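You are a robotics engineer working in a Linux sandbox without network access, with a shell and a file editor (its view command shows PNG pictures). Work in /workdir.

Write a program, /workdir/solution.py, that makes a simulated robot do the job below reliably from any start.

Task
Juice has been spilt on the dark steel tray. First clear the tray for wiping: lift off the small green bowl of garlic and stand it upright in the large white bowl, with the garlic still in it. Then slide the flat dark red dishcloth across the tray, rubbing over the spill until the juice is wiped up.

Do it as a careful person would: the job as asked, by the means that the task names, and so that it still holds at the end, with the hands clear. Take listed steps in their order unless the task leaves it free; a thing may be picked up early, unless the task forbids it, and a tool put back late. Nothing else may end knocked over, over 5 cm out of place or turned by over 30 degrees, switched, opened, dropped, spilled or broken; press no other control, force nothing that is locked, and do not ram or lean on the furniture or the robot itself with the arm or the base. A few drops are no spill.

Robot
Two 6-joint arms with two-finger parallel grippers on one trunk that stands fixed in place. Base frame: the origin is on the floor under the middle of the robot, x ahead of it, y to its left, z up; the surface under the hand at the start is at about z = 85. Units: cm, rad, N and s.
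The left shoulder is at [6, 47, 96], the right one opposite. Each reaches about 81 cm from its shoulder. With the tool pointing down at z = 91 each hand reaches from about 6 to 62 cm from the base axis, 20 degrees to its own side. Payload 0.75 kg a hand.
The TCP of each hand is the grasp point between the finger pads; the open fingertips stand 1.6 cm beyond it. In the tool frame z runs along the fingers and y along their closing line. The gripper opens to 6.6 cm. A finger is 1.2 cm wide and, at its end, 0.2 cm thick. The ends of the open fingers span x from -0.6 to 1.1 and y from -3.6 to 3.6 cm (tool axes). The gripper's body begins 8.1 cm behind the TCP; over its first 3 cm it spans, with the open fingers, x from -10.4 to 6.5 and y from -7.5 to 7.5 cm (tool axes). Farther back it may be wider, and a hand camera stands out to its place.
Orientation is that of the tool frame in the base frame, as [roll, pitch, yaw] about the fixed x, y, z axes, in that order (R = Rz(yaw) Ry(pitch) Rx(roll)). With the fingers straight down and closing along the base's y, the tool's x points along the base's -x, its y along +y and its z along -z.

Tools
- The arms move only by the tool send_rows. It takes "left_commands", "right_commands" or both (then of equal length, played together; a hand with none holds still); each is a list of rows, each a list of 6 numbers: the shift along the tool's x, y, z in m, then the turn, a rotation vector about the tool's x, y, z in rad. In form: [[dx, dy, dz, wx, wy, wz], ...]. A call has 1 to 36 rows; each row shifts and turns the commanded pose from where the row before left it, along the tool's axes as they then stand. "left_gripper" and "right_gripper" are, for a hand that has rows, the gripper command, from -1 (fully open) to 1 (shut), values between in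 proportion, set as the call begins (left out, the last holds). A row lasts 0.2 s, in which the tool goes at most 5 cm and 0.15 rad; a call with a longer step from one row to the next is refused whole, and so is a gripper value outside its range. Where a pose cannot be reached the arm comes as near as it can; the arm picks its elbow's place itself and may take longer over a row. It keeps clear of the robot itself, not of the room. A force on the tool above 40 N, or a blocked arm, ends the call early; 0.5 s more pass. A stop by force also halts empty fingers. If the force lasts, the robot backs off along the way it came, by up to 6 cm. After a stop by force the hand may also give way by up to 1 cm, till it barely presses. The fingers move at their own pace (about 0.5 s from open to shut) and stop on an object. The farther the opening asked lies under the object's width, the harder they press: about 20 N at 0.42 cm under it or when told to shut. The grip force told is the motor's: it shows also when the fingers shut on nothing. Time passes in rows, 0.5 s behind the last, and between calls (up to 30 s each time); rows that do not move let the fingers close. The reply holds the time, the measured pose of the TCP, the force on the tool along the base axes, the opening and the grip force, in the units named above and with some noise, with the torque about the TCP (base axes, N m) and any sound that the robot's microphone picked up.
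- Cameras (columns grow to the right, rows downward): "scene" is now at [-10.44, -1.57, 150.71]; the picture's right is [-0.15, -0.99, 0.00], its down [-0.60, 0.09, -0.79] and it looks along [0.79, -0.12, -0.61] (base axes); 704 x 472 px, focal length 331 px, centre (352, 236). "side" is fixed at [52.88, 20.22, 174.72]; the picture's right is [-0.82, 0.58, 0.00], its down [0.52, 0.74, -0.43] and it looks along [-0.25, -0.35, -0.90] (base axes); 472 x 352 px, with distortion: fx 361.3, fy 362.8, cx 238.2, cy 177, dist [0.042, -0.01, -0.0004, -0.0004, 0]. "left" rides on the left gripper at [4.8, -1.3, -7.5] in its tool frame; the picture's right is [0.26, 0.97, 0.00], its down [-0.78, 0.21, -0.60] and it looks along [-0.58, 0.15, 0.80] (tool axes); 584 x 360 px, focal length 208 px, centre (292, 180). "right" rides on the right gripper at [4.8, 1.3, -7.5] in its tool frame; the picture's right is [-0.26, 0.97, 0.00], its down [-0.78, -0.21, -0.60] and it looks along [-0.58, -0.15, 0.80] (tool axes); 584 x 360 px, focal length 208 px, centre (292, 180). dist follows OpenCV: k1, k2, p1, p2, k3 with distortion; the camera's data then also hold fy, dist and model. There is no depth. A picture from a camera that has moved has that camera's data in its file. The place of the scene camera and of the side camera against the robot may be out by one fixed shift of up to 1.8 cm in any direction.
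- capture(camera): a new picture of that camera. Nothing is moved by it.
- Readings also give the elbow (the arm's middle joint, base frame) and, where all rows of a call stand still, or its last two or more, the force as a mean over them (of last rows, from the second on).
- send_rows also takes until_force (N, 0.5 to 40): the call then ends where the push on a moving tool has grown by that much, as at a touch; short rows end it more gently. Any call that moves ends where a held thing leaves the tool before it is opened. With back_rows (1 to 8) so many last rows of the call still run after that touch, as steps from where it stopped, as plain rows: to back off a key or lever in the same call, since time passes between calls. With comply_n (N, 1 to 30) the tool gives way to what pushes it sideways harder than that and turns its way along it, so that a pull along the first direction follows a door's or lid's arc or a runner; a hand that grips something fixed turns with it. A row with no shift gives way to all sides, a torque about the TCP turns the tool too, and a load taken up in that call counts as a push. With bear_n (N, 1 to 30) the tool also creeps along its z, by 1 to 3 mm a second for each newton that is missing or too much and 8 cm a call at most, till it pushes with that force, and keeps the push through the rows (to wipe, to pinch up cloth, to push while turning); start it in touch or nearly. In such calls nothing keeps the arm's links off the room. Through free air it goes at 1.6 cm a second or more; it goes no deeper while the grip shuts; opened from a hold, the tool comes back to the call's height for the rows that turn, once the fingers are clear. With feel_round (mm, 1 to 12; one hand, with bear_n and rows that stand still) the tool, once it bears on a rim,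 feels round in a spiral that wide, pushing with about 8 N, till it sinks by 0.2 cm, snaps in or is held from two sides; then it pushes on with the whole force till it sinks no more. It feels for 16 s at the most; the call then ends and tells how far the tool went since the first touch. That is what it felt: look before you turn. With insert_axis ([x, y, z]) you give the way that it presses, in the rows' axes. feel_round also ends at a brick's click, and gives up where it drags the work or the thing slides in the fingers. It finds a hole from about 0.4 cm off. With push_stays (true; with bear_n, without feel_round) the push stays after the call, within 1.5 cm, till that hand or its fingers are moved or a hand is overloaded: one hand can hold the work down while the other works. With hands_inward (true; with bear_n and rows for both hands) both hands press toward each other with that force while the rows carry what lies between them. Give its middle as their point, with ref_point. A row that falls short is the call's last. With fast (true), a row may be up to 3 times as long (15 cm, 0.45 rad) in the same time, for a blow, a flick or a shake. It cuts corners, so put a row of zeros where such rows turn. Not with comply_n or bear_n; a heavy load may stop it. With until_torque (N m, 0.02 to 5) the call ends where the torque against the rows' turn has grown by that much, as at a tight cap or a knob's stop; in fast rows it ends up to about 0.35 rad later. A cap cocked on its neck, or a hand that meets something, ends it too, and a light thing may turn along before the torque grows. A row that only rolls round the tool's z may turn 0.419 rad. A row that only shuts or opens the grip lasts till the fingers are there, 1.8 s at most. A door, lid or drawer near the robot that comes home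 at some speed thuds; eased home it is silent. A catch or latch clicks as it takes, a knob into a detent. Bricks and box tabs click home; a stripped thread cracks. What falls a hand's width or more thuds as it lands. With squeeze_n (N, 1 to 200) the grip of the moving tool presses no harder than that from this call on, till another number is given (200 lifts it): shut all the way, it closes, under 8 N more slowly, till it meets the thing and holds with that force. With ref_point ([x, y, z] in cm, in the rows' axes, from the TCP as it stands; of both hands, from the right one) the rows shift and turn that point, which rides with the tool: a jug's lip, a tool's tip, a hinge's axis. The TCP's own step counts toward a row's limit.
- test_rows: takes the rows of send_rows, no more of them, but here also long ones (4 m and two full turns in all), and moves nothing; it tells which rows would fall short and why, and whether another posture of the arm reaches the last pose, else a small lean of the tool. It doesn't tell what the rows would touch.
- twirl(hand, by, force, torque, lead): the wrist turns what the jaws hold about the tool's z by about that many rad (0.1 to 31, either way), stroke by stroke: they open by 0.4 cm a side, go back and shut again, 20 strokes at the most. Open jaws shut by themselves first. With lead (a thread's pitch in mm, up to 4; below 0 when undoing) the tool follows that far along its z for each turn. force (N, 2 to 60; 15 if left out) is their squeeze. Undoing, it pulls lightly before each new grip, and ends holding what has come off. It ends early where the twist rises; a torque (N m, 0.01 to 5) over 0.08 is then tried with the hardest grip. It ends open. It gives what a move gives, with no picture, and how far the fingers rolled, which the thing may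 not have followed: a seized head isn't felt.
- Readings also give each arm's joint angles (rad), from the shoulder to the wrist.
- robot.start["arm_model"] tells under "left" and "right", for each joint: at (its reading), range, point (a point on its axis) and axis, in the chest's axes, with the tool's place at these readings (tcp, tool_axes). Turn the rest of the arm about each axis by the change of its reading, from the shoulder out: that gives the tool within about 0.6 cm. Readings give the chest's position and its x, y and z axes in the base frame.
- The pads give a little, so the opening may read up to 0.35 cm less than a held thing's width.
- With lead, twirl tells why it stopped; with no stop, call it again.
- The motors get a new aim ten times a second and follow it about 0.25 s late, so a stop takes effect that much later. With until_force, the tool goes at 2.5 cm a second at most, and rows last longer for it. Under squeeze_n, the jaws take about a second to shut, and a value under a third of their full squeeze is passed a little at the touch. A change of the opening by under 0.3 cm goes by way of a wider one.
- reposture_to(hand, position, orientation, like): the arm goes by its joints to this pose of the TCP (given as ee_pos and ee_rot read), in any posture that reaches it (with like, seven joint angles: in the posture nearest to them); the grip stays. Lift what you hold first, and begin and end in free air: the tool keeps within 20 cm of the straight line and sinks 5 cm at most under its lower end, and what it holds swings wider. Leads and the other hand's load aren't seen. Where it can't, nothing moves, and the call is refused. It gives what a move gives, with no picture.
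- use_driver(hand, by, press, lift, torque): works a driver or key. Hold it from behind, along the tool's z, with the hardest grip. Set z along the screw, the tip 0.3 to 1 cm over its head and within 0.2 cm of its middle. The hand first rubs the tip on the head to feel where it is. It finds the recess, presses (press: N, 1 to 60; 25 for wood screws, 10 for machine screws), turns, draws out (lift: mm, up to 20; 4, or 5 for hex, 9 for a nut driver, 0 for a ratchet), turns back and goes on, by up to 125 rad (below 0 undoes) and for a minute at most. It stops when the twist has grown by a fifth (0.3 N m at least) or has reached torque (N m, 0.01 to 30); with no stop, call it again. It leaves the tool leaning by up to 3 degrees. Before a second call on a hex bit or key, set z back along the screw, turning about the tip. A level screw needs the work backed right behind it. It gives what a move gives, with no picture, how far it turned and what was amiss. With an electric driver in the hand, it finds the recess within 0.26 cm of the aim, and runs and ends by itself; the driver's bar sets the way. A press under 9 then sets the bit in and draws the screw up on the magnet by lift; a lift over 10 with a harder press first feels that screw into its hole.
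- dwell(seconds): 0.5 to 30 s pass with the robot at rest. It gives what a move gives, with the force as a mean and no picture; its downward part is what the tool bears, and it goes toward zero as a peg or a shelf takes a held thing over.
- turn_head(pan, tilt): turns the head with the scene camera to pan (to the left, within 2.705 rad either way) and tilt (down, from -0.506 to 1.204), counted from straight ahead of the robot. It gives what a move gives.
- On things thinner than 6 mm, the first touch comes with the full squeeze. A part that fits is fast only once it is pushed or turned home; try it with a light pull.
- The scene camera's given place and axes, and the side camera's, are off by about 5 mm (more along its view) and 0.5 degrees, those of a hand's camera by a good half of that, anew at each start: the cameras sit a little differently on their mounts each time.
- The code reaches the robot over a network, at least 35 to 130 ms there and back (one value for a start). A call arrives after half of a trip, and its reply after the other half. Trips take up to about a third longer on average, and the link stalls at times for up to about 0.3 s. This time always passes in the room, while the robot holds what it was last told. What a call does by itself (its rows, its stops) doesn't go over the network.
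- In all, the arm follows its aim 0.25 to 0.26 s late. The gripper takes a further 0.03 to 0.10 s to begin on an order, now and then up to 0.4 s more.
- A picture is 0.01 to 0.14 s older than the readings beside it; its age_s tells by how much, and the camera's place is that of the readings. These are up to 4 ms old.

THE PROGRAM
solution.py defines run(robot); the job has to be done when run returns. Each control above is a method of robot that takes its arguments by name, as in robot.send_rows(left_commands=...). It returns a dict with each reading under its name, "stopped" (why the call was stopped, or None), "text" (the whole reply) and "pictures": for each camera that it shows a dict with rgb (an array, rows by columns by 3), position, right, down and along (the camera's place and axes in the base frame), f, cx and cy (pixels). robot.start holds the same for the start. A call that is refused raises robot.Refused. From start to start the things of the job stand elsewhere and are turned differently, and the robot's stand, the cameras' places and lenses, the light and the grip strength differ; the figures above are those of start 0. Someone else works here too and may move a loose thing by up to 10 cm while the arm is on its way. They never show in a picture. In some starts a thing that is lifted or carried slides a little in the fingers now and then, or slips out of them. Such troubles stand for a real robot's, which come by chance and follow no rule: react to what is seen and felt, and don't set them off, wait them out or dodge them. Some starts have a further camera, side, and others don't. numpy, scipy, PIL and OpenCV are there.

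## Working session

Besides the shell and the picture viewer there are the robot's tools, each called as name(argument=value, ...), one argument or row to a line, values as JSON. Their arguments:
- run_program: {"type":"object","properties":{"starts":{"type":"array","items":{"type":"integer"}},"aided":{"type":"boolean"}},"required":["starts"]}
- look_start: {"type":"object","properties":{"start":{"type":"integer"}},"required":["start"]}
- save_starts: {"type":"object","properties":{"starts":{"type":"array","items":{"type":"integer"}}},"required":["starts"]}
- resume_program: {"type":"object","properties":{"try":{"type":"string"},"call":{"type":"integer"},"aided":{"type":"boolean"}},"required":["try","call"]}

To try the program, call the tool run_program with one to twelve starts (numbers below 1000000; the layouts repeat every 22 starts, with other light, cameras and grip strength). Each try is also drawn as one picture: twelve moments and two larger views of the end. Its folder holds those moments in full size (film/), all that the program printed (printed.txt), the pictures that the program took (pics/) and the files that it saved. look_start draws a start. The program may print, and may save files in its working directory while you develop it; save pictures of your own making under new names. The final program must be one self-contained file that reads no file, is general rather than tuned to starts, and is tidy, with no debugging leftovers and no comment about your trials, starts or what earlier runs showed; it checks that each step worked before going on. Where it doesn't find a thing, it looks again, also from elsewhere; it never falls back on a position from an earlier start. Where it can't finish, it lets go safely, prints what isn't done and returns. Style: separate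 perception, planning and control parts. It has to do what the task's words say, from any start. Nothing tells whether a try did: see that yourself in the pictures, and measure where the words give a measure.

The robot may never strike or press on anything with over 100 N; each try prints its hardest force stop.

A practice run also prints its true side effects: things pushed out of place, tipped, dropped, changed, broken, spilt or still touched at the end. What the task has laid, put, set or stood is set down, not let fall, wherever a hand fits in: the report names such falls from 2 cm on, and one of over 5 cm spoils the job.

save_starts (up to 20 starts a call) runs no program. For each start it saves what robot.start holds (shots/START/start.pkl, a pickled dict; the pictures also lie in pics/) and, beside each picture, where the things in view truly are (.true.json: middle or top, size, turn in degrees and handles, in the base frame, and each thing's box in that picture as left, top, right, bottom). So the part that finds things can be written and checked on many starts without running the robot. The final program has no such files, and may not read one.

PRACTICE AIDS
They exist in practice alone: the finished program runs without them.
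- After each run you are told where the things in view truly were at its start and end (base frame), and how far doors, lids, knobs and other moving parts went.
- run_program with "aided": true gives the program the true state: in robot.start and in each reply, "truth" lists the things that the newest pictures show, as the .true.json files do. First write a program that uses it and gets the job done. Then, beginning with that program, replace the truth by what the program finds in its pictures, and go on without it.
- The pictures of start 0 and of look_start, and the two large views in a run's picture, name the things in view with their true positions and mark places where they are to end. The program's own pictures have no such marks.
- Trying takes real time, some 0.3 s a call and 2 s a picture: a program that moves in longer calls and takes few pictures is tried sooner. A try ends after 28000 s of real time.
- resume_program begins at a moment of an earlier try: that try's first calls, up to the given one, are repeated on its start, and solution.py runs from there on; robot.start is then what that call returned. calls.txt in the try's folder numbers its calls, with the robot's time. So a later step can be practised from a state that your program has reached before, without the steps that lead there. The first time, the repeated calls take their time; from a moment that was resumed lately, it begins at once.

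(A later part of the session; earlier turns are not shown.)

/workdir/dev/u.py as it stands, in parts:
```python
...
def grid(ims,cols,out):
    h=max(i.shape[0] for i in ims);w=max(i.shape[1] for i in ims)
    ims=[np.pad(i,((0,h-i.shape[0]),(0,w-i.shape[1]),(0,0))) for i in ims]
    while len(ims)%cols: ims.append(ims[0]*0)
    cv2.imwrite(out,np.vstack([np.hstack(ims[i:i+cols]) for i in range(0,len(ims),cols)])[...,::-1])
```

View /workdir/viz/a.png

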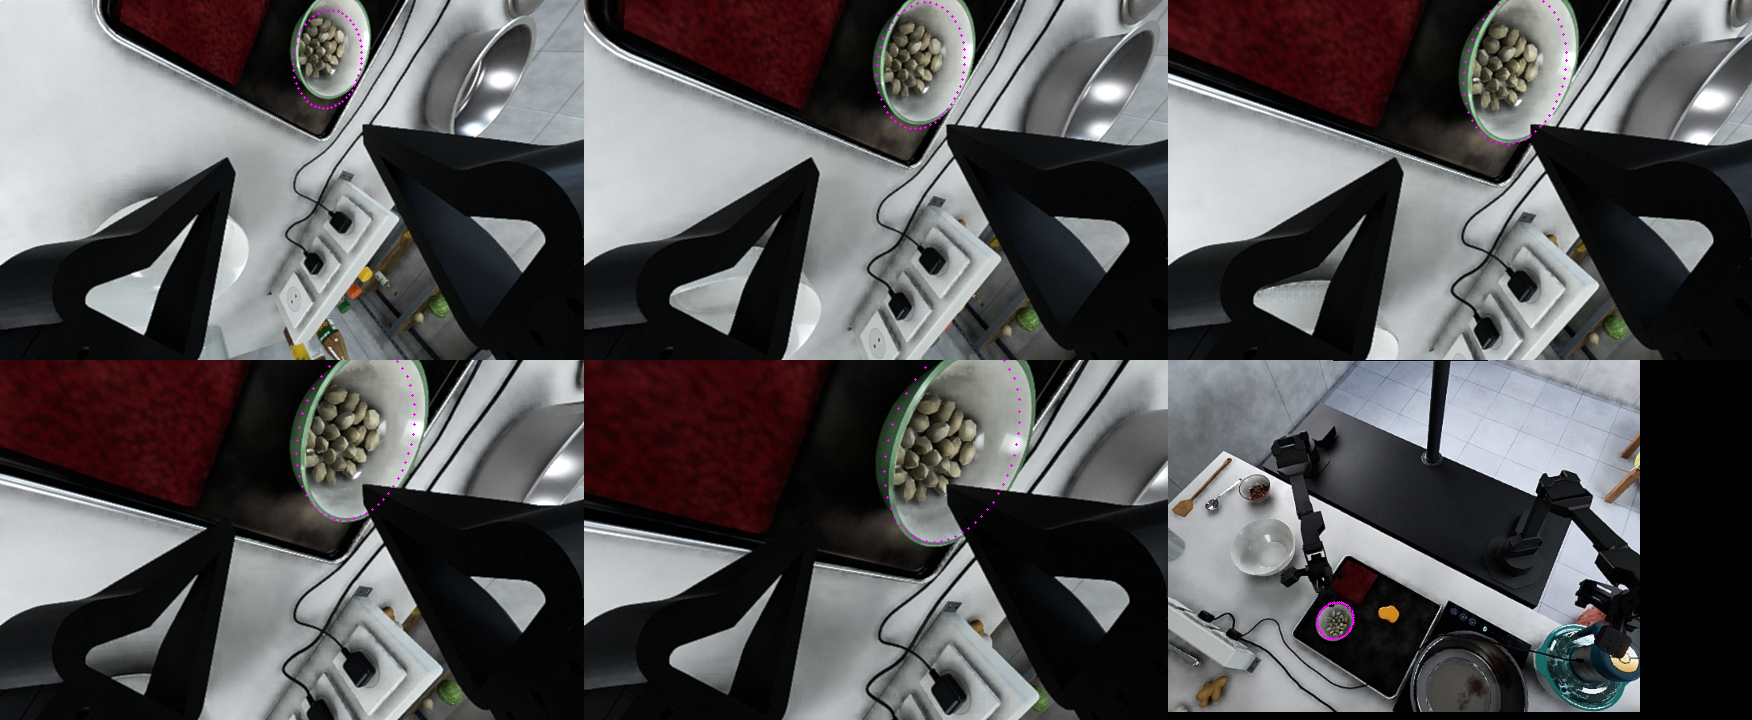

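```bash
cd /workdir; cat > dev/lib.py <<'E'
import numpy as np, os, sys, pickle, time
from scipy.spatial.transform import Rotation as Rot
UP=np.array([0,0,1.])
def pose(r,h):
    return np.array(r[h+'_ee_pos'],float), Rot.from_euler('xyz',r[h+'_ee_rot']).as_matrix()
def rows_between(p0,R0,p1,R1,step=3.0,turn=0.12):
    rv=Rot.from_matrix(R0.T@R1).as_rotvec()
    n=int(max(1,np.ceil(np.linalg.norm(p1-p0)/step),np.ceil(np.linalg.norm(rv)/turn)))
    rows=[];R=R0
    for i in range(n):
        rows.append([*(R.T@(p1-p0)/n/100),*(rv/n)])
        R=R@Rot.from_rotvec(rv/n).as_matrix()
    return [[float(x) for x in r] for r in rows]
def lean(u,th):
    u=np.array([u[0],u[1],0.]);u/=np.linalg.norm(u);up=np.array([0,0,1.])
    z=np.sin(th)*u-np.cos(th)*up;y=np.cos(th)*u+np.sin(th)*up
    return np.column_stack([np.cross(y,z),y,z])
def truth(r): return {t['name']:t for t in r['truth']}
class Hand:
    def __init__(s,robot,h):
        s.robot=robot;s.h=h;s.p,s.R=pose(robot.start,h);s.r=robot.start
    def rep(s,tag=''):
        r=s.r;q,Q=pose(r,s.h);h=s.h
        print(tag,'t',r['clock'],'pos',q.round(2),'err',(q-s.p).round(2),np.degrees(Rot.from_matrix(Q@s.R.T).as_rotvec()).round(1),'F',r[h+'_force'],'w',r[h+'_width'],r[h+'_grip_force'],'q',r[h+'_joint angles'],r['stopped'],[ (k,r[k]) for k in r if 'sound' in k or 'heard' in k])
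    def go(s,p=None,R=None,grip=None,step=3.0,turn=0.12,tag='',hold=0,**kw):
        p=s.p if p is None else np.array(p,float); R=s.R if R is None else R
        rows=rows_between(s.p,s.R,p,R,step,turn)+[[0.]*6]*hold
        while rows:
            a={s.h+'_commands':rows[:36]};rows=rows[36:]
            if grip is not None:a[s.h+'_gripper']=float(np.clip(1-2*grip/6.6,-1,1))
            s.r=s.robot.send_rows(**a,**kw)
            if s.r['stopped']:break
        s.p,s.R=p,R;s.rep(tag)
        if s.r['stopped']:
            print(s.r['text']); s.p,s.R=pose(s.r,s.h)
        return s.r
    def settle(s,p,n=1):
        for i in range(n):
            q,_=pose(s.r,s.h); s.go(s.p+(np.array(p)-q),tag='  settle')
def show(robot,cam,names=('green bowl',)):
    r=robot.capture(camera=cam)
    if 'truth' in r:
        T=truth(r)
        for n in names:
            if n in T: print('   TRUE',{k:v for k,v in T[n].items() if k not in('box','size')})
    return r
E
cat > solution.py <<'E'
import sys; sys.path.insert(0,'/workdir/dev')
from lib import *
def run(robot):
    T=truth(robot.start)
    g=np.array(T['green bowl']['centre']);w=np.array(T['large white bowl']['centre'])
    H=Hand(robot,'right')
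    u=g[:2]-[6,-47];u/=np.linalg.norm(u)
    R1=lean(u,np.radians(30))
    tgt=np.array([*(g[:2]-5.0*u),89.7])
    H.go(tgt-12*R1[:,2],R1,grip=4.5)
    show(robot,'right')
    H.go(tgt,step=1.5); H.settle(tgt)
    show(robot,'right');show(robot,'side')
    H.go(grip=0,hold=4,tag='shut')
    show(robot,'right')
    H.go(H.p+[0,0,4],step=1,tag='lift')
    show(robot,'right');show(robot,'scene')
    v=w[:2]-[6,-47];v/=np.linalg.norm(v)
    R2=lean(v,np.radians(25))
    H.go(H.p+[0,0,8]-6*np.array([*u,0]),step=2,tag='up')
    over=np.array([*(w[:2]-5.0*v),102])
    H.go(over,R2,step=2,tag='over');H.settle(over)
    show(robot,'right');show(robot,'side')
    for z in (96,93,92,91,90.5,90,89.5):
        H.go([*H.p[:2],z],step=1,hold=2,tag='down');show(robot,'side',('green bowl','large white bowl'))
    show(robot,'right');show(robot,'scene')
    H.go(grip=2.0,hold=4,tag='open');show(robot,'right',('green bowl','large white bowl'))
    H.go(H.p-10*H.R[:,2],step=1.5);show(robot,'right',('green bowl','large white bowl'))
E
```

```text
(no output)
```

run_program(
  starts=[4],
  aided=true,
)

```text
start 4: the program ran to its end; ended at 29 s after 36 calls; force stops 1, the hardest at 40 N; side effects: none; picture: runs/004_start4/film.png
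truly, at the start (base frame, cm): green bowl middle [56.5, 5.1, 88.0], turned -90.0 degrees; mince bowl top [47.5, -29.7, 85.7], turned -102.0 degrees; dark red dishcloth middle [41.7, 1.8, 86.0], its own corners [[35.6, 8.2, 85.7], [35.5, -4.2, 85.7], [36.0, -4.5, 86.3], [35.9, 8.0, 86.3]], 52% lying open; crescent key middle [31.8, 72.4, 117.3], slid to -0.0 (shut 0.0, open 0.3); round middle key middle [33.1, 73.1, 117.3], slid to -0.0 (shut 0.0, open 0.3); pulse key middle [34.4, 73.8, 117.3], slid to -0.0 (shut 0.0, open 0.3); teal chopper motor middle [31.2, 72.1, 108.3], turned -152.0 degrees; teal chopper lid middle [33.1, 73.1, 99.2], turned -66.0 degrees; steel chopper bowl middle [33.1, 73.1, 91.6], turned -66.0 degrees; white chopper spindle middle [33.1, 73.1, 93.1], turned -90.0 degrees; large white bowl middle [47.5, -29.7, 89.3], turned -102.0 degrees; cooker less key middle [35.3, 42.8, 91.0], slid to -0.0 (shut 0.0, open 0.2); cooker more key middle [35.3, 39.7, 91.0], slid to -0.0 (shut 0.0, open 0.2); steel stock pot middle [55.5, 47.4, 100.5], turned -90.0 degrees; cooker power key middle [35.3, 36.4, 91.0], slid to -0.0 (shut 0.0, open 0.2); dark steel tray middle [50.5, 13.1, 85.8], turned -90.0 degrees
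truly, at the end (base frame, cm): green bowl middle [46.7, -28.4, 88.3], turned -108.0 degrees; mince bowl top [46.1, -30.4, 85.7], turned -97.0 degrees; dark red dishcloth middle [41.7, 1.8, 86.0], its own corners [[35.6, 8.2, 85.7], [35.5, -4.2, 85.7], [36.0, -4.5, 86.3], [35.9, 8.0, 86.3]], 52% lying open; crescent key middle [31.8, 72.4, 117.3], slid to -0.0 (shut 0.0, open 0.3); round middle key middle [33.1, 73.1, 117.3], slid to -0.0 (shut 0.0, open 0.3); large white bowl middle [46.1, -30.4, 89.3], turned -97.0 degrees; pulse key middle [34.4, 73.8, 117.3], slid to -0.0 (shut 0.0, open 0.3); teal chopper motor middle [31.2, 72.1, 108.3], turned -152.0 degrees; brown bowl middle [29.5, -50.5, 87.6], turned -90.0 degrees; teal chopper lid middle [33.1, 73.1, 99.2], turned -66.0 degrees; steel chopper bowl middle [33.1, 73.1, 91.6], turned -66.0 degrees; white chopper spindle middle [33.1, 73.1, 93.1], turned -90.0 degrees; soup spoon middle [36.0, -62.0, 85.9], turned -2.0 degrees; top right drawer unit drawer middle [48.2, -52.5, 72.1], slid to 0.0 (shut 0.0, open 49.5); cooker less key middle [35.3, 42.8, 91.0], slid to -0.0 (shut 0.0, open 0.2); cooker plug middle [75.2, -29.0, 92.8], turned -90.0 degrees
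truly, parts that move: crescent key slides from 0 (shut) to 3 (open) mm: -0 at the start, -0 to -0 on the way, -0 at the end; round middle key slides from 0 (shut) to 3 (open) mm: -0 at the start, -0 to -0 on the way, -0 at the end; pulse key slides from 0 (shut) to 3 (open) mm: -0 at the start, -0 to -0 on the way, -0 at the end; cooker less key slides from 0 (shut) to 2 (open) mm: -0 at the start, -0 to -0 on the way, -0 at the end; cooker more key slides from 0 (shut) to 2 (open) mm: -0 at the start, -0 to -0 on the way, -0 at the end; cooker power key slides from 0 (shut) to 2 (open) mm: -0 at the start, -0 to -0 on the way, -0 at the end; top right drawer unit drawer slides from 0 (shut) to 495 (open) mm: 0 at the start, 0 to 0 on the way, 0 at the end
 1.543] None []
   TRUE {'name': 'green bowl', 'centre': [47.4, -29.1, 90.4], 'yaw': -111.0, 'tilt': 8, 'foot_top_z': [86.7, 94.1]}
   TRUE {'name': 'large white bowl', 'centre': [47.2, -30.7, 89.3], 'yaw': -101.0, 'tilt': 0, 'foot_top_z': [85.0, 93.6]}
down t 22.8 pos [ 42.68 -31.52  90.67] err [0.04 0.31 0.17] [ 1.1 -0.3  0. ] F [1.3, 0.6, 6.5] w 0.36 27.9 q [0.393, 0.021, 0.0, 2.161, 0.031, 0.511, 1.546] None []
   TRUE {'name': 'green bowl', 'centre': [47.5, -28.9, 89.8], 'yaw': -111.0, 'tilt': 8, 'foot_top_z': [86.1, 93.5]}
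   TRUE {'name': 'large white bowl', 'centre': [47.2, -30.7, 89.3], 'yaw': -101.0, 'tilt': 0, 'foot_top_z': [85.0, 93.6]}
down t 24.2 pos [ 42.71 -31.47  90.15] err [0.07 0.36 0.15] [ 1.1 -0.4  0.1] F [0.7, 1.6, 5.5] w 0.36 28.2 q [0.393, 0.033, 0.0, 2.168, 0.033, 0.492, 1.543] None []
   TRUE {'name': 'green bowl', 'centre': [47.5, -28.9, 89.3], 'yaw': -110.0, 'tilt': 8, 'foot_top_z': [85.6, 93.0]}
   TRUE {'name': 'large white bowl', 'centre': [47.2, -30.7, 89.3], 'yaw': -101.0, 'tilt': 0, 'foot_top_z': [85.0, 93.6]}
down t 25.4 pos [ 42.7  -31.49  89.67] err [0.06 0.34 0.17] [ 1.  -0.3  0.1] F [1.2, 1.1, 5.4] w 0.36 28.1 q [0.391, 0.042, 0.0, 2.173, 0.035, 0.476, 1.543] None []
   TRUE {'name': 'green bowl', 'centre': [47.5, -28.9, 88.8], 'yaw': -110.0, 'tilt': 8, 'foot_top_z': [85.1, 92.5]}
   TRUE {'name': 'large white bowl', 'centre': [47.2, -30.7, 89.3], 'yaw': -101.0, 'tilt': 0, 'foot_top_z': [85.0, 93.6]}
   TRUE {'name': 'green bowl', 'centre': [47.5, -28.9, 88.8], 'yaw': -110.0, 'tilt': 8, 'foot_top_z': [85.1, 92.5]}
   TRUE {'name': 'green bowl', 'centre': [47.5, -28.9, 88.8], 'yaw': -110.0, 'tilt': 8, 'foot_top_z': [85.1, 92.5]}
open t 27.3 pos [ 42.74 -31.54  89.67] err [0.1  0.29 0.17] [ 1.1 -0.4 -0. ] F [-2.3, -1.5, 2.1] w 1.96 0.0 q [0.391, 0.044, 0.0, 2.173, 0.031, 0.476, 1.546] None []
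   TRUE {'name': 'green bowl', 'centre': [47.0, -28.4, 88.3], 'yaw': -108.0, 'tilt': 0, 'foot_top_z': [85.7, 91.0]}
   TRUE {'name': 'large white bowl', 'centre': [46.5, -30.4, 89.3], 'yaw': -97.0, 'tilt': 0, 'foot_top_z': [85.0, 93.6]}
 t 29.3 pos [ 38.69 -33.4   97.49] err [-0.05  0.05 -1.07] [ 0.2  1.3 -0. ] F [2.0, 2.3, -10.9] w 1.98 0.0 q [0.386, -0.218, 0.0, 2.159, 0.023, 0.784, 1.55] None []
   TRUE {'name': 'green bowl', 'centre': [46.7, -28.4, 88.3], 'yaw': -108.0, 'tilt': 0, 'foot_top_z': [85.7, 91.0]}
   TRUE {'name': 'large white bowl', 'centre': [46.1, -30.4, 89.3], 'yaw': -97.0, 'tilt': 0, 'foot_top_z': [85.0, 93.6]}
```

```bash
cd /workdir; cut -c1-330 runs/004_start4/printed.txt | grep -v '^left\|^chest\|^head' | head -52; cat > dev/pics.py <<'E'
import sys;sys.path.insert(0,'/workdir/dev')
from u import *
d=sys.argv[1];cam=sys.argv[2];cols=int(sys.argv[3]);sel=sys.argv[4:]
ims=[]
for f in sorted(glob.glob(f'{d}/pics/*_{cam}.png')):
    n=os.path.basename(f)[:3]
    if sel and str(int(n)) not in sel: continue
    if not sel and n=='000': continue
    im=cv2.imread(f)[...,::-1].copy();cv2.putText(im,n,(5,20),0,0.7,(255,255,0),2);ims.append(im)
grid(ims,cols,'/workdir/viz/a.png');print(len(ims))
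E
python3 dev/pics.py runs/004_start4 right 3
```

```text
 t 2.4 pos [ 48.59  -2.7  100.21] err [-0.25  0.1   0.12] [-0.1  0.8  0.5] F [-15.2, -15.4, -4.7] w 4.5 0.0 q [0.801, 0.59, 0.0, 0.981, 0.016, 1.058, 1.559] None []
   TRUE {'name': 'green bowl', 'centre': [56.5, 5.1, 88.0], 'yaw': -90.0, 'tilt': 0, 'foot_top_z': [85.4, 90.7]}
 t 4.8 pos [52.92  1.57 90.05] err [-0.1   0.06  0.35] [0.3 0.1 0. ] F [-21.6, -21.4, -2.7] w 4.5 0.0 q [0.801, 0.927, 0.0, 0.707, 0.007, 0.983, 1.569] None []
  settle t 5.5 pos [52.99  1.62 90.07] err [-0.13  0.17  0.72] [0.4 0.  0. ] F [-5.3, -5.1, 4.0] w 4.5 0.1 q [0.801, 0.93, 0.0, 0.703, 0.007, 0.981, 1.569] None []
   TRUE {'name': 'green bowl', 'centre': [56.5, 5.1, 88.0], 'yaw': -90.0, 'tilt': 0, 'foot_top_z': [85.4, 90.7]}
   TRUE {'name': 'green bowl', 'centre': [56.5, 5.1, 88.0], 'yaw': -90.0, 'tilt': 0, 'foot_top_z': [85.4, 90.7]}
shut t 7.4 pos [52.99  1.56 89.41] err [-0.13  0.11  0.06] [-0.1  0.4  0.1] F [-1.3, -0.9, 3.3] w 0.4 27.8 q [0.801, 0.942, 0.0, 0.695, 0.005, 0.986, 1.567] None []
   TRUE {'name': 'green bowl', 'centre': [56.6, 5.6, 88.7], 'yaw': -86.0, 'tilt': 11, 'foot_top_z': [84.5, 92.9]}
lift t 8.8 pos [52.9   1.48 93.31] err [-0.22  0.03 -0.04] [-0.1  0.5  0.1] F [-23.8, -23.8, -5.7] w 0.4 27.9 q [0.799, 0.93, 0.0, 0.59, 0.007, 1.105, 1.567] None []
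   TRUE {'name': 'green bowl', 'centre': [56.6, 5.4, 92.6], 'yaw': -87.0, 'tilt': 11, 'foot_top_z': [88.4, 96.8]}
   TRUE {'name': 'green bowl', 'centre': [56.6, 5.4, 92.6], 'yaw': -87.0, 'tilt': 11, 'foot_top_z': [88.4, 96.7]}
up t 10.0 pos [52.04  0.49 91.05] err [  3.1    3.35 -10.3 ] [-2.7  2.8  0. ] F [-21.0, -21.3, -4.5] w 0.4 28.1 q [0.799, 0.909, 0.0, 0.686, 0.003, 1.089, 1.567] stopped in row 3 (right hand): the force on the tool passed its limit at 40 N (the readings are from after the stop); the commanded pose is now the measured one []
clock: 10.0
right_ee_pos: [52.04, 0.49, 91.05]
right_ee_rot: [2.685, -0.002, 2.372]
right_force: [-21.0, -21.3, -4.5]
right_torque: [0.16, -0.13, 0.0]
right_width: 0.4
right_grip_force: 28.1
right_joint angles: [0.799, 0.909, 0.0, 0.686, 0.003, 1.089, 1.567]
right_elbow: [25.01, -27.4, 109.7]
right joints allow a turn about the tool's z of: [1.396, -4.538]
stops so far: 1, the hardest at 40 N
stopped in row 3 (right hand): the force on the tool passed its limit at 40 N (the readings are from after the stop); the commanded pose is now the measured one
over t 14.2 pos [ 43.13 -31.42 100.78] err [ 0.25  0.2  -1.22] [0.3 1.  0.2] F [14.4, 6.5, -0.9] w 0.36 27.9 q [0.389, -0.098, 0.0, 1.92, 0.021, 0.897, 1.555] None []
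  settle t 14.9 pos [ 42.52 -31.85 101.43] err [-0.12 -0.02 -1.79] [ 0.1  1.8 -0. ] F [2.2, 2.0, -11.0] w 0.36 28.0 q [0.384, -0.119, 0.0, 1.916, 0.023, 0.937, 1.552] None []
   TRUE {'name': 'green bowl', 'centre': [47.5, -29.8, 100.4], 'yaw': -112.0, 'tilt': 5, 'foot_top_z': [97.0, 103.8]}
   TRUE {'name': 'green bowl', 'centre': [47.5, -29.8, 100.4], 'yaw': -112.0, 'tilt': 5, 'foot_top_z': [97.0, 103.8]}
down t 17.6 pos [ 42.72 -31.75  96.27] err [0.08 0.08 0.27] [ 1.  -0.3  0. ] F [0.3, -0.3, 5.1] w 0.36 28.7 q [0.384, -0.077, 0.0, 2.063, 0.028, 0.707, 1.545] None []
   TRUE {'name': 'green bowl', 'centre': [47.6, -29.4, 95.4], 'yaw': -111.0, 'tilt': 8, 'foot_top_z': [91.7, 99.1]}
   TRUE {'name': 'large white bowl', 'centre': [47.2, -30.7, 89.3], 'yaw': -101.0, 'tilt': 0, 'foot_top_z': [85.0, 93.6]}
down t 19.2 pos [ 42.74 -31.67  93.1 ] err [0.1  0.16 0.1 ] [ 1.  -0.3  0. ] F [0.6, -1.0, 6.3] w 0.36 27.9 q [0.387, -0.026, 0.0, 2.121, 0.03, 0.599, 1.545] None []
   TRUE {'name': 'green bowl', 'centre': [47.6, -29.2, 92.2], 'yaw': -111.0, 'tilt': 8, 'foot_top_z': [88.6, 95.9]}
   TRUE {'name': 'large white bowl', 'centre': [47.2, -30.7, 89.3], 'yaw': -101.0, 'tilt': 0, 'foot_top_z': [85.0, 93.6]}
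down t 20.4 pos [ 42.78 -31.6   92.26] err [0.14 0.23 0.26] [ 1.  -0.3  0. ] F [0.3, -0.1, 6.5] w 0.36 28.0 q [0.387, -0.009, 0.0, 2.135, 0.031, 0.567, 1.545] None []
   TRUE {'name': 'green bowl', 'centre': [47.6, -29.1, 91.4], 'yaw': -111.0, 'tilt': 8, 'foot_top_z': [87.7, 95.1]}
   TRUE {'name': 'large white bowl', 'centre': [47.2, -30.7, 89.3], 'yaw': -101.0, 'tilt': 0, 'foot_top_z': [85.0, 93.6]}
down t 21.6 pos [ 42.62 -31.69  91.25] err [-0.02  0.14  0.25] [ 1.  -0.3  0. ] F [1.7, -0.5, 5.4] w 0.36 27.9 q [0.387, 0.005, 0.0, 2.155, 0.031, 0.532, 1.543] None []
   TRUE {'name': 'green bowl', 'centre': [47.4, -29.1, 90.4], 'yaw': -111.0, 'tilt': 8, 'foot_top_z': [86.7, 94.1]}
   TRUE {'name': 'large white bowl', 'centre': [47.2, -30.7, 89.3], 'yaw': -101.0, 'tilt': 0, 'foot_top_z': [85.0, 93.6]}
down t 22.8 pos [ 42.68 -31.52  90.67] err [0.04 0.31 0.17] [ 1.1 -0.3  0. ] F [1.3, 0.6, 6.5] w 0.36 27.9 q [0.393, 0.021, 0.0, 2.161, 0.031, 0.511, 1.546] None []
   TRUE {'name': 'green bowl', 'centre': [47.5, -28.9, 89.8], 'yaw': -111.0, 'tilt': 8, 'foot_top_z': [86.1, 93.5]}
   TRUE {'name': 'large white bowl', 'centre': [47.2, -30.7, 89.3], 'yaw': -101.0, 'tilt': 0, 'foot_top_z': [85.0, 93.6]}
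down t 24.2 pos [ 42.71 -31.47  90.15] err [0.07 0.36 0.15] [ 1.1 -0.4  0.1] F [0.7, 1.6, 5.5] w 0.36 28.2 q [0.393, 0.033, 0.0, 2.168, 0.033, 0.492, 1.543] None []
   TRUE {'name': 'green bowl', 'centre': [47.5, -28.9, 89.3], 'yaw': -110.0, 'tilt': 8, 'foot_top_z': [85.6, 93.0]}
   TRUE {'name': 'large white bowl', 'centre': [47.2, -30.7, 89.3], 'yaw': -101.0, 'tilt': 0, 'foot_top_z': [85.0, 93.6]}
down t 25.4 pos [ 42.7  -31.49  89.67] err [0.06 0.34 0.17] [ 1.  -0.3  0.1] F [1.2, 1.1, 5.4] w 0.36 28.1 q [0.391, 0.042, 0.0, 2.173, 0.035, 0.476, 1.543] None []
   TRUE {'name': 'green bowl', 'centre': [47.5, -28.9, 88.8], 'yaw': -110.0, 'tilt': 8, 'foot_top_z': [85.1, 92.5]}
   TRUE {'name': 'large white bowl', 'centre': [47.2, -30.7, 89.3], 'yaw': -101.0, 'tilt': 0, 'foot_top_z': [85.0, 93.6]}
   TRUE {'name': 'green bowl', 'centre': [47.5, -28.9, 88.8], 'yaw': -110.0, 'tilt': 8, 'foot_top_z': [85.1, 92.5]}
   TRUE {'name': 'green bowl', 'centre': [47.5, -28.9, 88.8], 'yaw': -110.0, 'tilt': 8, 'foot_top_z': [85.1, 92.5]}
open t 27.3 pos [ 42.74 -31.54  89.67] err [0.1  0.29 0.17] [ 1.1 -0.4 -0. ] F [-2.3, -1.5, 2.1] w 1.96 0.0 q [0.391, 0.044, 0.0, 2.173, 0.031, 0.476, 1.546] None []
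8
```

View /workdir/viz/a.png

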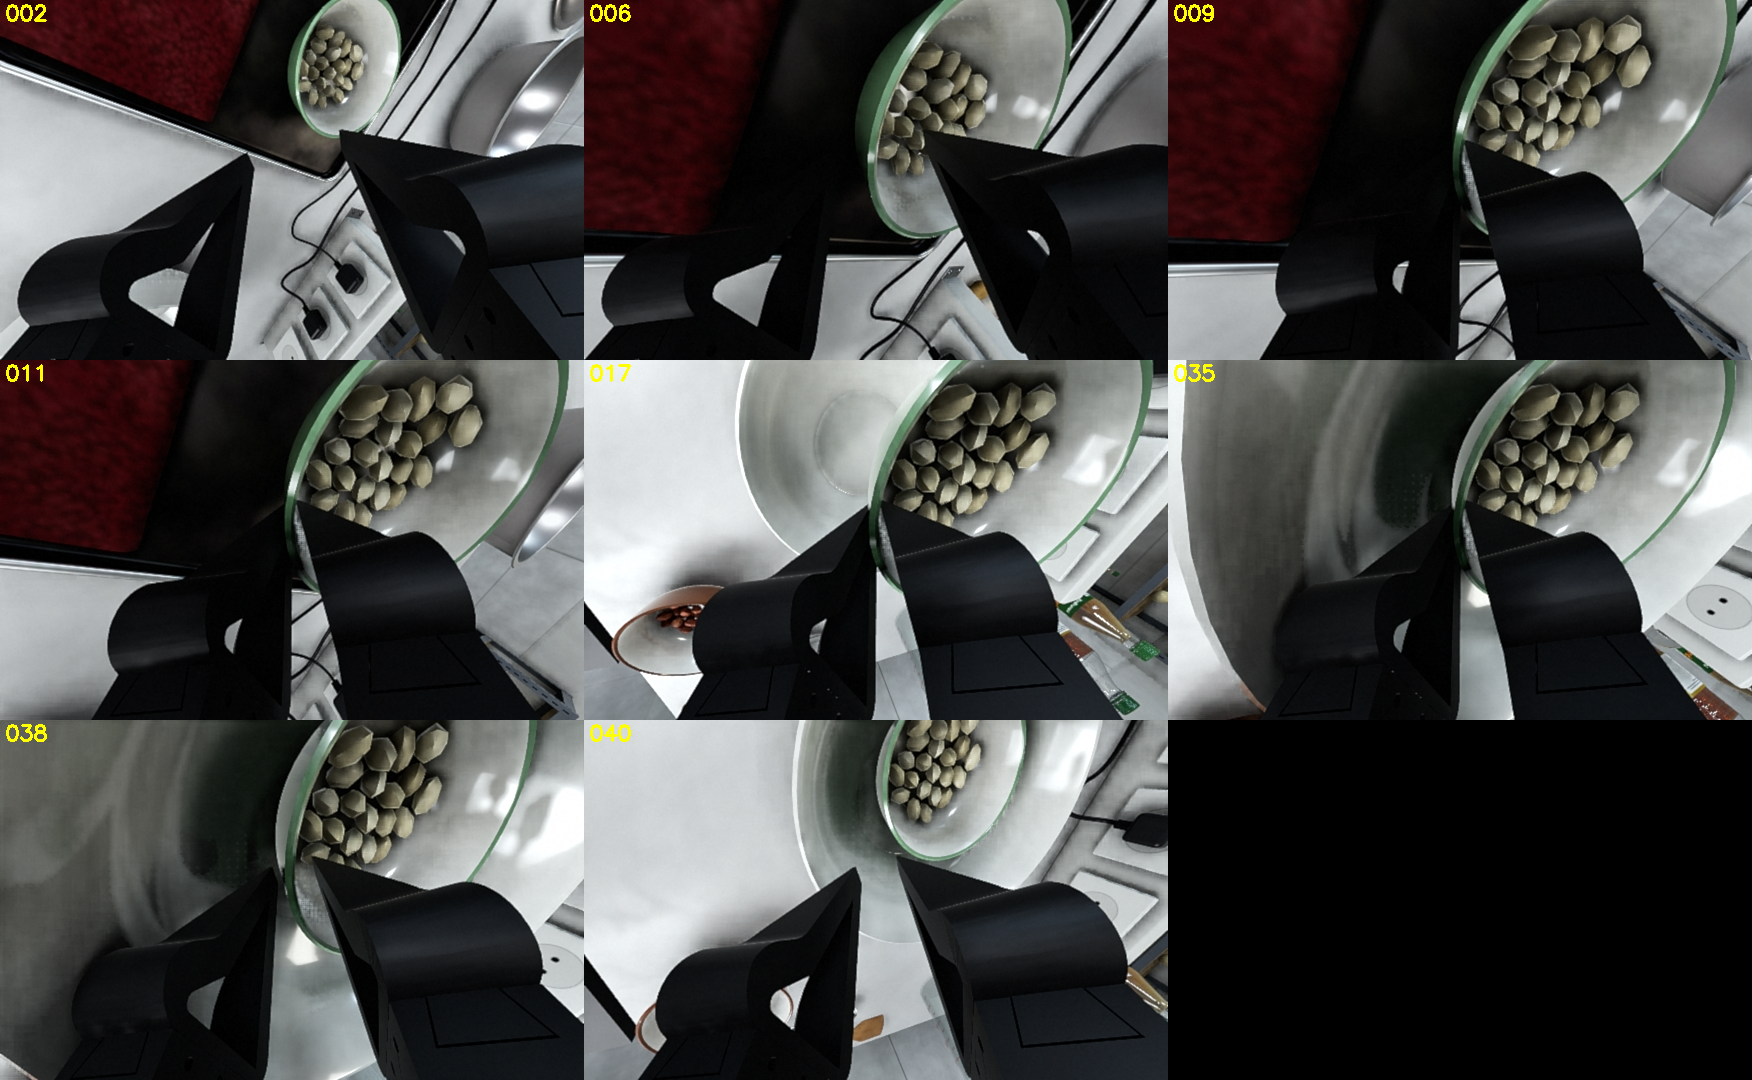

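```bash
cd /workdir; cat > solution.py <<'E'
import sys; sys.path.insert(0,'/workdir/dev')
from lib import *
def run(robot):
    import lib
    H=Hand(robot,'right')
    H.rep=lambda tag='':None
    u=np.array([0.78,0.625,0]);S=np.array([6,-47,96.])
    R1=lean(u,np.radians(45))
    def at(bend,h=14):
        d=60.6*np.cos(bend/2); return S+u*np.sqrt(d*d-h*h)+UP*h+20*R1[:,2]
    def go(p,step):
        rows=rows_between(H.p,H.R,p,R1,step)
        r=robot.send_rows(right_commands=rows)
        H.p,H.R=(pose(r,'right') if r['stopped'] else (p,R1))
        F=np.array(r['right_force'])
        return '%5.1f,%5.1f q%.2f %s'%(F@u,F[2],r['right_joint angles'][3],'STOP'+r['stopped'][14:18] if r['stopped'] else '')
    go(at(1.2,20),3)
    for bend in (0.9,0.75,0.62,0.5):
        for step in (0.5,2):
            go(at(bend+0.4,20),2)
            a=go(at(bend),step); b=go(at(bend,16),step); c=go(at(bend+0.1,17),step); d=go(at(bend+0.4,20),step)
            print(bend,step,'| out',a,'| up',b,'| in',c,'| in',d)
E
```

```text
(no output)
```

run_program(
  starts=[4,1,9],
)

```text
start 4: the program ran to its end; ended at 70 s after 41 calls; force stops 0; side effects: none; picture: runs/005_start4/film.png
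truly, at the start (base frame, cm): green bowl middle [56.5, 5.1, 88.0], turned -90.0 degrees; mince bowl top [47.5, -29.7, 85.7], turned -102.0 degrees; dark red dishcloth middle [41.7, 1.8, 86.0], its own corners [[35.6, 8.2, 85.7], [35.5, -4.2, 85.7], [36.0, -4.5, 86.3], [35.9, 8.0, 86.3]], 52% lying open; crescent key middle [31.8, 72.4, 117.3], slid to -0.0 (shut 0.0, open 0.3); round middle key middle [33.1, 73.1, 117.3], slid to -0.0 (shut 0.0, open 0.3); pulse key middle [34.4, 73.8, 117.3], slid to -0.0 (shut 0.0, open 0.3); teal chopper motor middle [31.2, 72.1, 108.3], turned -152.0 degrees; teal chopper lid middle [33.1, 73.1, 99.2], turned -66.0 degrees; steel chopper bowl middle [33.1, 73.1, 91.6], turned -66.0 degrees; white chopper spindle middle [33.1, 73.1, 93.1], turned -90.0 degrees; large white bowl middle [47.5, -29.7, 89.3], turned -102.0 degrees; cooker less key middle [35.3, 42.8, 91.0], slid to -0.0 (shut 0.0, open 0.2); cooker more key middle [35.3, 39.7, 91.0], slid to -0.0 (shut 0.0, open 0.2); steel stock pot middle [55.5, 47.4, 100.5], turned -90.0 degrees; cooker power key middle [35.3, 36.4, 91.0], slid to -0.0 (shut 0.0, open 0.2); dark steel tray middle [50.5, 13.1, 85.8], turned -90.0 degrees
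truly, at the end (base frame, cm): green bowl middle [56.5, 5.1, 88.0], turned -90.0 degrees; mince bowl top [47.5, -29.7, 85.7], turned -102.0 degrees; dark red dishcloth middle [41.7, 1.8, 86.0], its own corners [[35.6, 8.2, 85.7], [35.5, -4.2, 85.7], [36.0, -4.5, 86.3], [35.9, 8.0, 86.3]], 52% lying open; crescent key middle [31.8, 72.4, 117.3], slid to -0.0 (shut 0.0, open 0.3); round middle key middle [33.1, 73.1, 117.3], slid to -0.0 (shut 0.0, open 0.3); pulse key middle [34.4, 73.8, 117.3], slid to -0.0 (shut 0.0, open 0.3); teal chopper motor middle [31.2, 72.1, 108.3], turned -152.0 degrees; teal chopper lid middle [33.1, 73.1, 99.2], turned -66.0 degrees; chopper plug middle [75.2, -18.0, 92.8], turned -90.0 degrees; dark steel tray middle [50.5, 13.1, 85.8], turned -90.0 degrees; cooker cord middle [74.9, 3.8, 85.7]; large white bowl middle [47.5, -29.7, 89.3], turned -102.0 degrees; chopper cord middle [57.8, 22.8, 95.5]; steel chopper bowl middle [33.1, 73.1, 91.6], turned -66.0 degrees; cooker plug middle [75.2, -29.0, 92.8], turned -90.0 degrees; white chopper spindle middle [33.1, 73.1, 93.1], turned -90.0 degrees
truly, parts that move: crescent key slides from 0 (shut) to 3 (open) mm: -0 at the start, -0 to -0 on the way, -0 at the end; round middle key slides from 0 (shut) to 3 (open) mm: -0 at the start, -0 to -0 on the way, -0 at the end; pulse key slides from 0 (shut) to 3 (open) mm: -0 at the start, -0 to -0 on the way, -0 at the end; cooker less key slides from 0 (shut) to 2 (open) mm: -0 at the start, -0 to -0 on the way, -0 at the end; cooker more key slides from 0 (shut) to 2 (open) mm: -0 at the start, -0 to -0 on the way, -0 at the end; cooker power key slides from 0 (shut) to 2 (open) mm: -0 at the start, -0 to -0 on the way, -0 at the end
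0.9 0.5 | out -23.1, -2.2 q1.11  | up   1.7, -5.8 q1.10  | in  26.0,  0.1 q1.19  | in  21.1,  0.3 q1.49 
0.9 2 | out -22.2, -2.0 q1.12  | up  -1.4, -5.6 q1.11  | in  25.4,  0.2 q1.19  | in  19.9,  2.0 q1.48 
0.75 0.5 | out -25.0, -2.5 q0.94  | up  -3.3, -5.7 q0.94  | in  29.4,  0.0 q1.03  | in  22.7,  0.7 q1.33 
0.75 2 | out -24.5, -3.6 q0.96  | up  -3.7, -6.3 q0.95  | in  27.7,  1.0 q1.03  | in  22.3,  0.8 q1.33 
0.62 0.5 | out -29.8, -3.6 q0.80  | up   2.6, -5.6 q0.79  | in  32.8,  1.0 q0.88  | in  25.4,  0.9 q1.20 
0.62 2 | out -28.0, -2.7 q0.82  | up -10.1, -6.2 q0.81  | in  32.3, -0.3 q0.90  | in  22.5,  1.4 q1.20 
0.5 0.5 | out -31.2, -3.6 q0.68  | up  16.5, -1.2 q0.68  | in  35.1,  1.7 q0.78  | in  27.5,  1.4 q1.08 
0.5 2 | out -31.1, -5.2 q0.70  | up -14.9, -6.3 q0.68  | in  34.3,  2.2 q0.76  | in  26.5,  2.0 q1.08

start 1: the program ran to its end; ended at 71 s after 41 calls; force stops 0; side effects: none; picture: runs/005_start1/film.png
truly, at the start (base frame, cm): green bowl middle [56.5, 5.1, 88.0], turned -90.0 degrees; mince bowl top [49.5, -24.6, 85.7], turned -61.0 degrees; dark red dishcloth middle [41.7, 1.8, 86.0], its own corners [[35.6, 8.2, 85.7], [35.5, -4.2, 85.7], [36.0, -4.5, 86.3], [35.9, 8.0, 86.3]], 52% lying open; crescent key middle [31.8, 72.4, 117.3], slid to -0.0 (shut 0.0, open 0.3); round middle key middle [33.1, 73.1, 117.3], slid to -0.0 (shut 0.0, open 0.3); pulse key middle [34.4, 73.8, 117.3], slid to -0.0 (shut 0.0, open 0.3); teal chopper motor middle [31.2, 72.1, 108.3], turned -152.0 degrees; teal chopper lid middle [33.1, 73.1, 99.2], turned -66.0 degrees; steel chopper bowl middle [33.1, 73.1, 91.6], turned -66.0 degrees; white chopper spindle middle [33.1, 73.1, 93.1], turned -90.0 degrees; large white bowl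 middle [49.5, -24.6, 89.3], turned -61.0 degrees; cooker less key middle [35.3, 42.8, 91.0], slid to -0.0 (shut 0.0, open 0.2); cooker more key middle [35.3, 39.7, 91.0], slid to -0.0 (shut 0.0, open 0.2); steel stock pot middle [55.5, 47.4, 100.5], turned -90.0 degrees; cooker power key middle [35.3, 36.4, 91.0], slid to -0.0 (shut 0.0, open 0.2); dark steel tray middle [50.5, 13.1, 85.8], turned -90.0 degrees
truly, at the end (base frame, cm): green bowl middle [56.5, 5.1, 88.0], turned -90.0 degrees; mince bowl top [49.5, -24.6, 85.7], turned -61.0 degrees; dark red dishcloth middle [41.7, 1.8, 86.0], its own corners [[35.6, 8.2, 85.7], [35.5, -4.2, 85.7], [36.0, -4.5, 86.3], [35.9, 8.0, 86.3]], 52% lying open; crescent key middle [31.8, 72.4, 117.3], slid to -0.0 (shut 0.0, open 0.3); round middle key middle [33.1, 73.1, 117.3], slid to -0.0 (shut 0.0, open 0.3); pulse key middle [34.4, 73.8, 117.3], slid to -0.0 (shut 0.0, open 0.3); teal chopper motor middle [31.2, 72.1, 108.3], turned -152.0 degrees; teal chopper lid middle [33.1, 73.1, 99.2], turned -66.0 degrees; chopper plug middle [75.2, -18.0, 92.8], turned -90.0 degrees; large white bowl middle [49.5, -24.6, 89.3], turned -61.0 degrees; dark steel tray middle [50.5, 13.1, 85.8], turned -90.0 degrees; cooker cord middle [74.9, 3.8, 85.7]; steel chopper bowl middle [33.1, 73.1, 91.6], turned -66.0 degrees; white chopper spindle middle [33.1, 73.1, 93.1], turned -90.0 degrees; chopper cord middle [57.8, 22.8, 95.5]; cooker plug middle [75.2, -29.0, 92.8], turned -90.0 degrees
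truly, parts that move: crescent key slides from 0 (shut) to 3 (open) mm: -0 at the start, -0 to -0 on the way, -0 at the end; round middle key slides from 0 (shut) to 3 (open) mm: -0 at the start, -0 to -0 on the way, -0 at the end; pulse key slides from 0 (shut) to 3 (open) mm: -0 at the start, -0 to -0 on the way, -0 at the end; cooker less key slides from 0 (shut) to 2 (open) mm: -0 at the start, -0 to -0 on the way, -0 at the end; cooker more key slides from 0 (shut) to 2 (open) mm: -0 at the start, -0 to -0 on the way, -0 at the end; cooker power key slides from 0 (shut) to 2 (open) mm: -0 at the start, -0 to -0 on the way, -0 at the end
0.9 0.5 | out -23.5, -1.9 q1.10  | up   4.8, -6.8 q1.09  | in  26.1, -0.6 q1.19  | in  20.5,  1.5 q1.49 
0.9 2 | out -22.3, -3.1 q1.10  | up  -3.8, -8.1 q1.10  | in  25.8,  0.3 q1.19  | in  20.2,  1.5 q1.48 
0.75 0.5 | out -25.8, -2.6 q0.94  | up  -5.2, -6.2 q0.93  | in  28.9,  0.2 q1.02  | in  23.0,  1.3 q1.33 
0.75 2 | out -25.2, -2.3 q0.96  | up  -6.0, -7.2 q0.95  | in  28.1,  1.4 q1.03  | in  23.0,  1.2 q1.33 
0.62 0.5 | out -28.3, -3.3 q0.81  | up   2.5, -5.4 q0.81  | in  32.8,  2.2 q0.90  | in  24.8,  1.5 q1.21 
0.62 2 | out -28.4, -2.3 q0.82  | up   5.3, -3.8 q0.81  | in  30.4,  1.2 q0.90  | in  24.5,  0.8 q1.20 
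0.5 0.5 | out -32.0, -4.0 q0.69  | up   8.8, -3.8 q0.68  | in  36.3,  1.3 q0.78  | in  27.5,  2.3 q1.09 
0.5 2 | out -30.9, -4.1 q0.70  | up   3.0, -3.3 q0.69  | in  34.8,  2.0 q0.79  | in  26.1,  1.7 q1.09

start 9: the program ran to its end; ended at 72 s after 41 calls; force stops 0; side effects: none; picture: runs/005_start9/film.png
truly, at the start (base frame, cm): green bowl middle [56.5, 5.1, 88.0], turned -90.0 degrees; mince bowl top [46.5, -26.5, 85.7], turned -29.0 degrees; dark red dishcloth middle [41.7, 1.8, 86.0], its own corners [[35.6, 8.2, 85.7], [35.5, -4.2, 85.7], [36.0, -4.5, 86.3], [35.9, 8.0, 86.3]], 52% lying open; crescent key middle [31.8, 72.4, 117.3], slid to -0.0 (shut 0.0, open 0.3); round middle key middle [33.1, 73.1, 117.3], slid to -0.0 (shut 0.0, open 0.3); pulse key middle [34.4, 73.8, 117.3], slid to -0.0 (shut 0.0, open 0.3); teal chopper motor middle [31.2, 72.1, 108.3], turned -152.0 degrees; teal chopper lid middle [33.1, 73.1, 99.2], turned -66.0 degrees; steel chopper bowl middle [33.1, 73.1, 91.6], turned -66.0 degrees; white chopper spindle middle [33.1, 73.1, 93.1], turned -90.0 degrees; large white bowl middle [46.5, -26.5, 89.3], turned -29.0 degrees; cooker less key middle [35.3, 42.8, 91.0], slid to -0.0 (shut 0.0, open 0.2); cooker more key middle [35.3, 39.7, 91.0], slid to -0.0 (shut 0.0, open 0.2); steel stock pot middle [55.5, 47.4, 100.5], turned -90.0 degrees; cooker power key middle [35.3, 36.4, 91.0], slid to -0.0 (shut 0.0, open 0.2); dark steel tray middle [50.5, 13.1, 85.8], turned -90.0 degrees
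truly, at the end (base frame, cm): green bowl middle [56.5, 5.1, 88.0], turned -90.0 degrees; mince bowl top [46.5, -26.5, 85.7], turned -29.0 degrees; dark red dishcloth middle [41.7, 1.8, 86.0], its own corners [[35.6, 8.2, 85.7], [35.5, -4.2, 85.7], [36.0, -4.5, 86.3], [35.9, 8.0, 86.3]], 52% lying open; crescent key middle [31.8, 72.4, 117.3], slid to -0.0 (shut 0.0, open 0.3); round middle key middle [33.1, 73.1, 117.3], slid to -0.0 (shut 0.0, open 0.3); pulse key middle [34.4, 73.8, 117.3], slid to -0.0 (shut 0.0, open 0.3); teal chopper motor middle [31.2, 72.1, 108.3], turned -152.0 degrees; chopper plug middle [75.2, -18.0, 92.8], turned -90.0 degrees; teal chopper lid middle [33.1, 73.1, 99.2], turned -66.0 degrees; cooker cord middle [74.9, 3.8, 85.7]; large white bowl middle [46.5, -26.5, 89.3], turned -29.0 degrees; dark steel tray middle [50.5, 13.1, 85.8], turned -90.0 degrees; steel chopper bowl middle [33.1, 73.1, 91.6], turned -66.0 degrees; cooker plug middle [75.2, -29.0, 92.8], turned -90.0 degrees; white chopper spindle middle [33.1, 73.1, 93.1], turned -90.0 degrees; chopper cord middle [57.8, 22.8, 95.5]
truly, parts that move: crescent key slides from 0 (shut) to 3 (open) mm: -0 at the start, -0 to -0 on the way, -0 at the end; round middle key slides from 0 (shut) to 3 (open) mm: -0 at the start, -0 to -0 on the way, -0 at the end; pulse key slides from 0 (shut) to 3 (open) mm: -0 at the start, -0 to -0 on the way, -0 at the end; cooker less key slides from 0 (shut) to 2 (open) mm: -0 at the start, -0 to -0 on the way, -0 at the end; cooker more key slides from 0 (shut) to 2 (open) mm: -0 at the start, -0 to -0 on the way, -0 at the end; cooker power key slides from 0 (shut) to 2 (open) mm: -0 at the start, -0 to -0 on the way, -0 at the end
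0.9 0.5 | out -23.3, -1.7 q1.11  | up  -0.5, -6.8 q1.10  | in  25.3,  1.4 q1.18  | in  19.3,  1.3 q1.49 
0.9 2 | out -22.1, -2.9 q1.10  | up  14.1, -5.1 q1.09  | in  25.5,  0.3 q1.19  | in  20.0,  2.0 q1.49 
0.75 0.5 | out -26.5, -3.3 q0.94  | up   7.5, -5.8 q0.94  | in  28.8,  0.6 q1.03  | in  21.9,  2.7 q1.33 
0.75 2 | out -25.1, -3.2 q0.94  | up  19.7, -3.2 q0.94  | in  27.6,  1.1 q1.03  | in  22.1,  1.8 q1.33 
0.62 0.5 | out -29.1, -4.1 q0.81  | up   2.2, -5.4 q0.80  | in  32.4,  1.6 q0.89  | in  24.4,  3.3 q1.20 
0.62 2 | out -28.0, -3.8 q0.81  | up  -3.4, -6.2 q0.81  | in  32.6,  1.7 q0.90  | in  22.6,  2.9 q1.20 
0.5 0.5 | out -32.0, -3.8 q0.67  | up  32.4,  0.9 q0.67  | in  34.7,  1.6 q0.78  | in  27.8,  3.0 q1.09 
0.5 2 | out -31.0, -4.1 q0.71  | up -12.7, -6.3 q0.69  | in  32.9,  3.4 q0.78  | in  25.4,  3.1 q1.07
```

```bash
cd /workdir; tail -n 12 runs/00[5-7]*/printed.txt
```

```text
==> runs/005_start1/printed.txt <==
0.9 0.5 | out -23.5, -1.9 q1.10  | up   4.8, -6.8 q1.09  | in  26.1, -0.6 q1.19  | in  20.5,  1.5 q1.49 
0.9 2 | out -22.3, -3.1 q1.10  | up  -3.8, -8.1 q1.10  | in  25.8,  0.3 q1.19  | in  20.2,  1.5 q1.48 
0.75 0.5 | out -25.8, -2.6 q0.94  | up  -5.2, -6.2 q0.93  | in  28.9,  0.2 q1.02  | in  23.0,  1.3 q1.33 
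0.75 2 | out -25.2, -2.3 q0.96  | up  -6.0, -7.2 q0.95  | in  28.1,  1.4 q1.03  | in  23.0,  1.2 q1.33 
0.62 0.5 | out -28.3, -3.3 q0.81  | up   2.5, -5.4 q0.81  | in  32.8,  2.2 q0.90  | in  24.8,  1.5 q1.21 
0.62 2 | out -28.4, -2.3 q0.82  | up   5.3, -3.8 q0.81  | in  30.4,  1.2 q0.90  | in  24.5,  0.8 q1.20 
0.5 0.5 | out -32.0, -4.0 q0.69  | up   8.8, -3.8 q0.68  | in  36.3,  1.3 q0.78  | in  27.5,  2.3 q1.09 
0.5 2 | out -30.9, -4.1 q0.70  | up   3.0, -3.3 q0.69  | in  34.8,  2.0 q0.79  | in  26.1,  1.7 q1.09 

==> runs/005_start4/printed.txt <==
0.9 0.5 | out -23.1, -2.2 q1.11  | up   1.7, -5.8 q1.10  | in  26.0,  0.1 q1.19  | in  21.1,  0.3 q1.49 
0.9 2 | out -22.2, -2.0 q1.12  | up  -1.4, -5.6 q1.11  | in  25.4,  0.2 q1.19  | in  19.9,  2.0 q1.48 
0.75 0.5 | out -25.0, -2.5 q0.94  | up  -3.3, -5.7 q0.94  | in  29.4,  0.0 q1.03  | in  22.7,  0.7 q1.33 
0.75 2 | out -24.5, -3.6 q0.96  | up  -3.7, -6.3 q0.95  | in  27.7,  1.0 q1.03  | in  22.3,  0.8 q1.33 
0.62 0.5 | out -29.8, -3.6 q0.80  | up   2.6, -5.6 q0.79  | in  32.8,  1.0 q0.88  | in  25.4,  0.9 q1.20 
0.62 2 | out -28.0, -2.7 q0.82  | up -10.1, -6.2 q0.81  | in  32.3, -0.3 q0.90  | in  22.5,  1.4 q1.20 
0.5 0.5 | out -31.2, -3.6 q0.68  | up  16.5, -1.2 q0.68  | in  35.1,  1.7 q0.78  | in  27.5,  1.4 q1.08 
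0.5 2 | out -31.1, -5.2 q0.70  | up -14.9, -6.3 q0.68  | in  34.3,  2.2 q0.76  | in  26.5,  2.0 q1.08 

==> runs/005_start9/printed.txt <==
0.9 0.5 | out -23.3, -1.7 q1.11  | up  -0.5, -6.8 q1.10  | in  25.3,  1.4 q1.18  | in  19.3,  1.3 q1.49 
0.9 2 | out -22.1, -2.9 q1.10  | up  14.1, -5.1 q1.09  | in  25.5,  0.3 q1.19  | in  20.0,  2.0 q1.49 
0.75 0.5 | out -26.5, -3.3 q0.94  | up   7.5, -5.8 q0.94  | in  28.8,  0.6 q1.03  | in  21.9,  2.7 q1.33 
0.75 2 | out -25.1, -3.2 q0.94  | up  19.7, -3.2 q0.94  | in  27.6,  1.1 q1.03  | in  22.1,  1.8 q1.33 
0.62 0.5 | out -29.1, -4.1 q0.81  | up   2.2, -5.4 q0.80  | in  32.4,  1.6 q0.89  | in  24.4,  3.3 q1.20 
0.62 2 | out -28.0, -3.8 q0.81  | up  -3.4, -6.2 q0.81  | in  32.6,  1.7 q0.90  | in  22.6,  2.9 q1.20 
0.5 0.5 | out -32.0, -3.8 q0.67  | up  32.4,  0.9 q0.67  | in  34.7,  1.6 q0.78  | in  27.8,  3.0 q1.09 
0.5 2 | out -31.0, -4.1 q0.71  | up -12.7, -6.3 q0.69  | in  32.9,  3.4 q0.78  | in  25.4,  3.1 q1.07 
```

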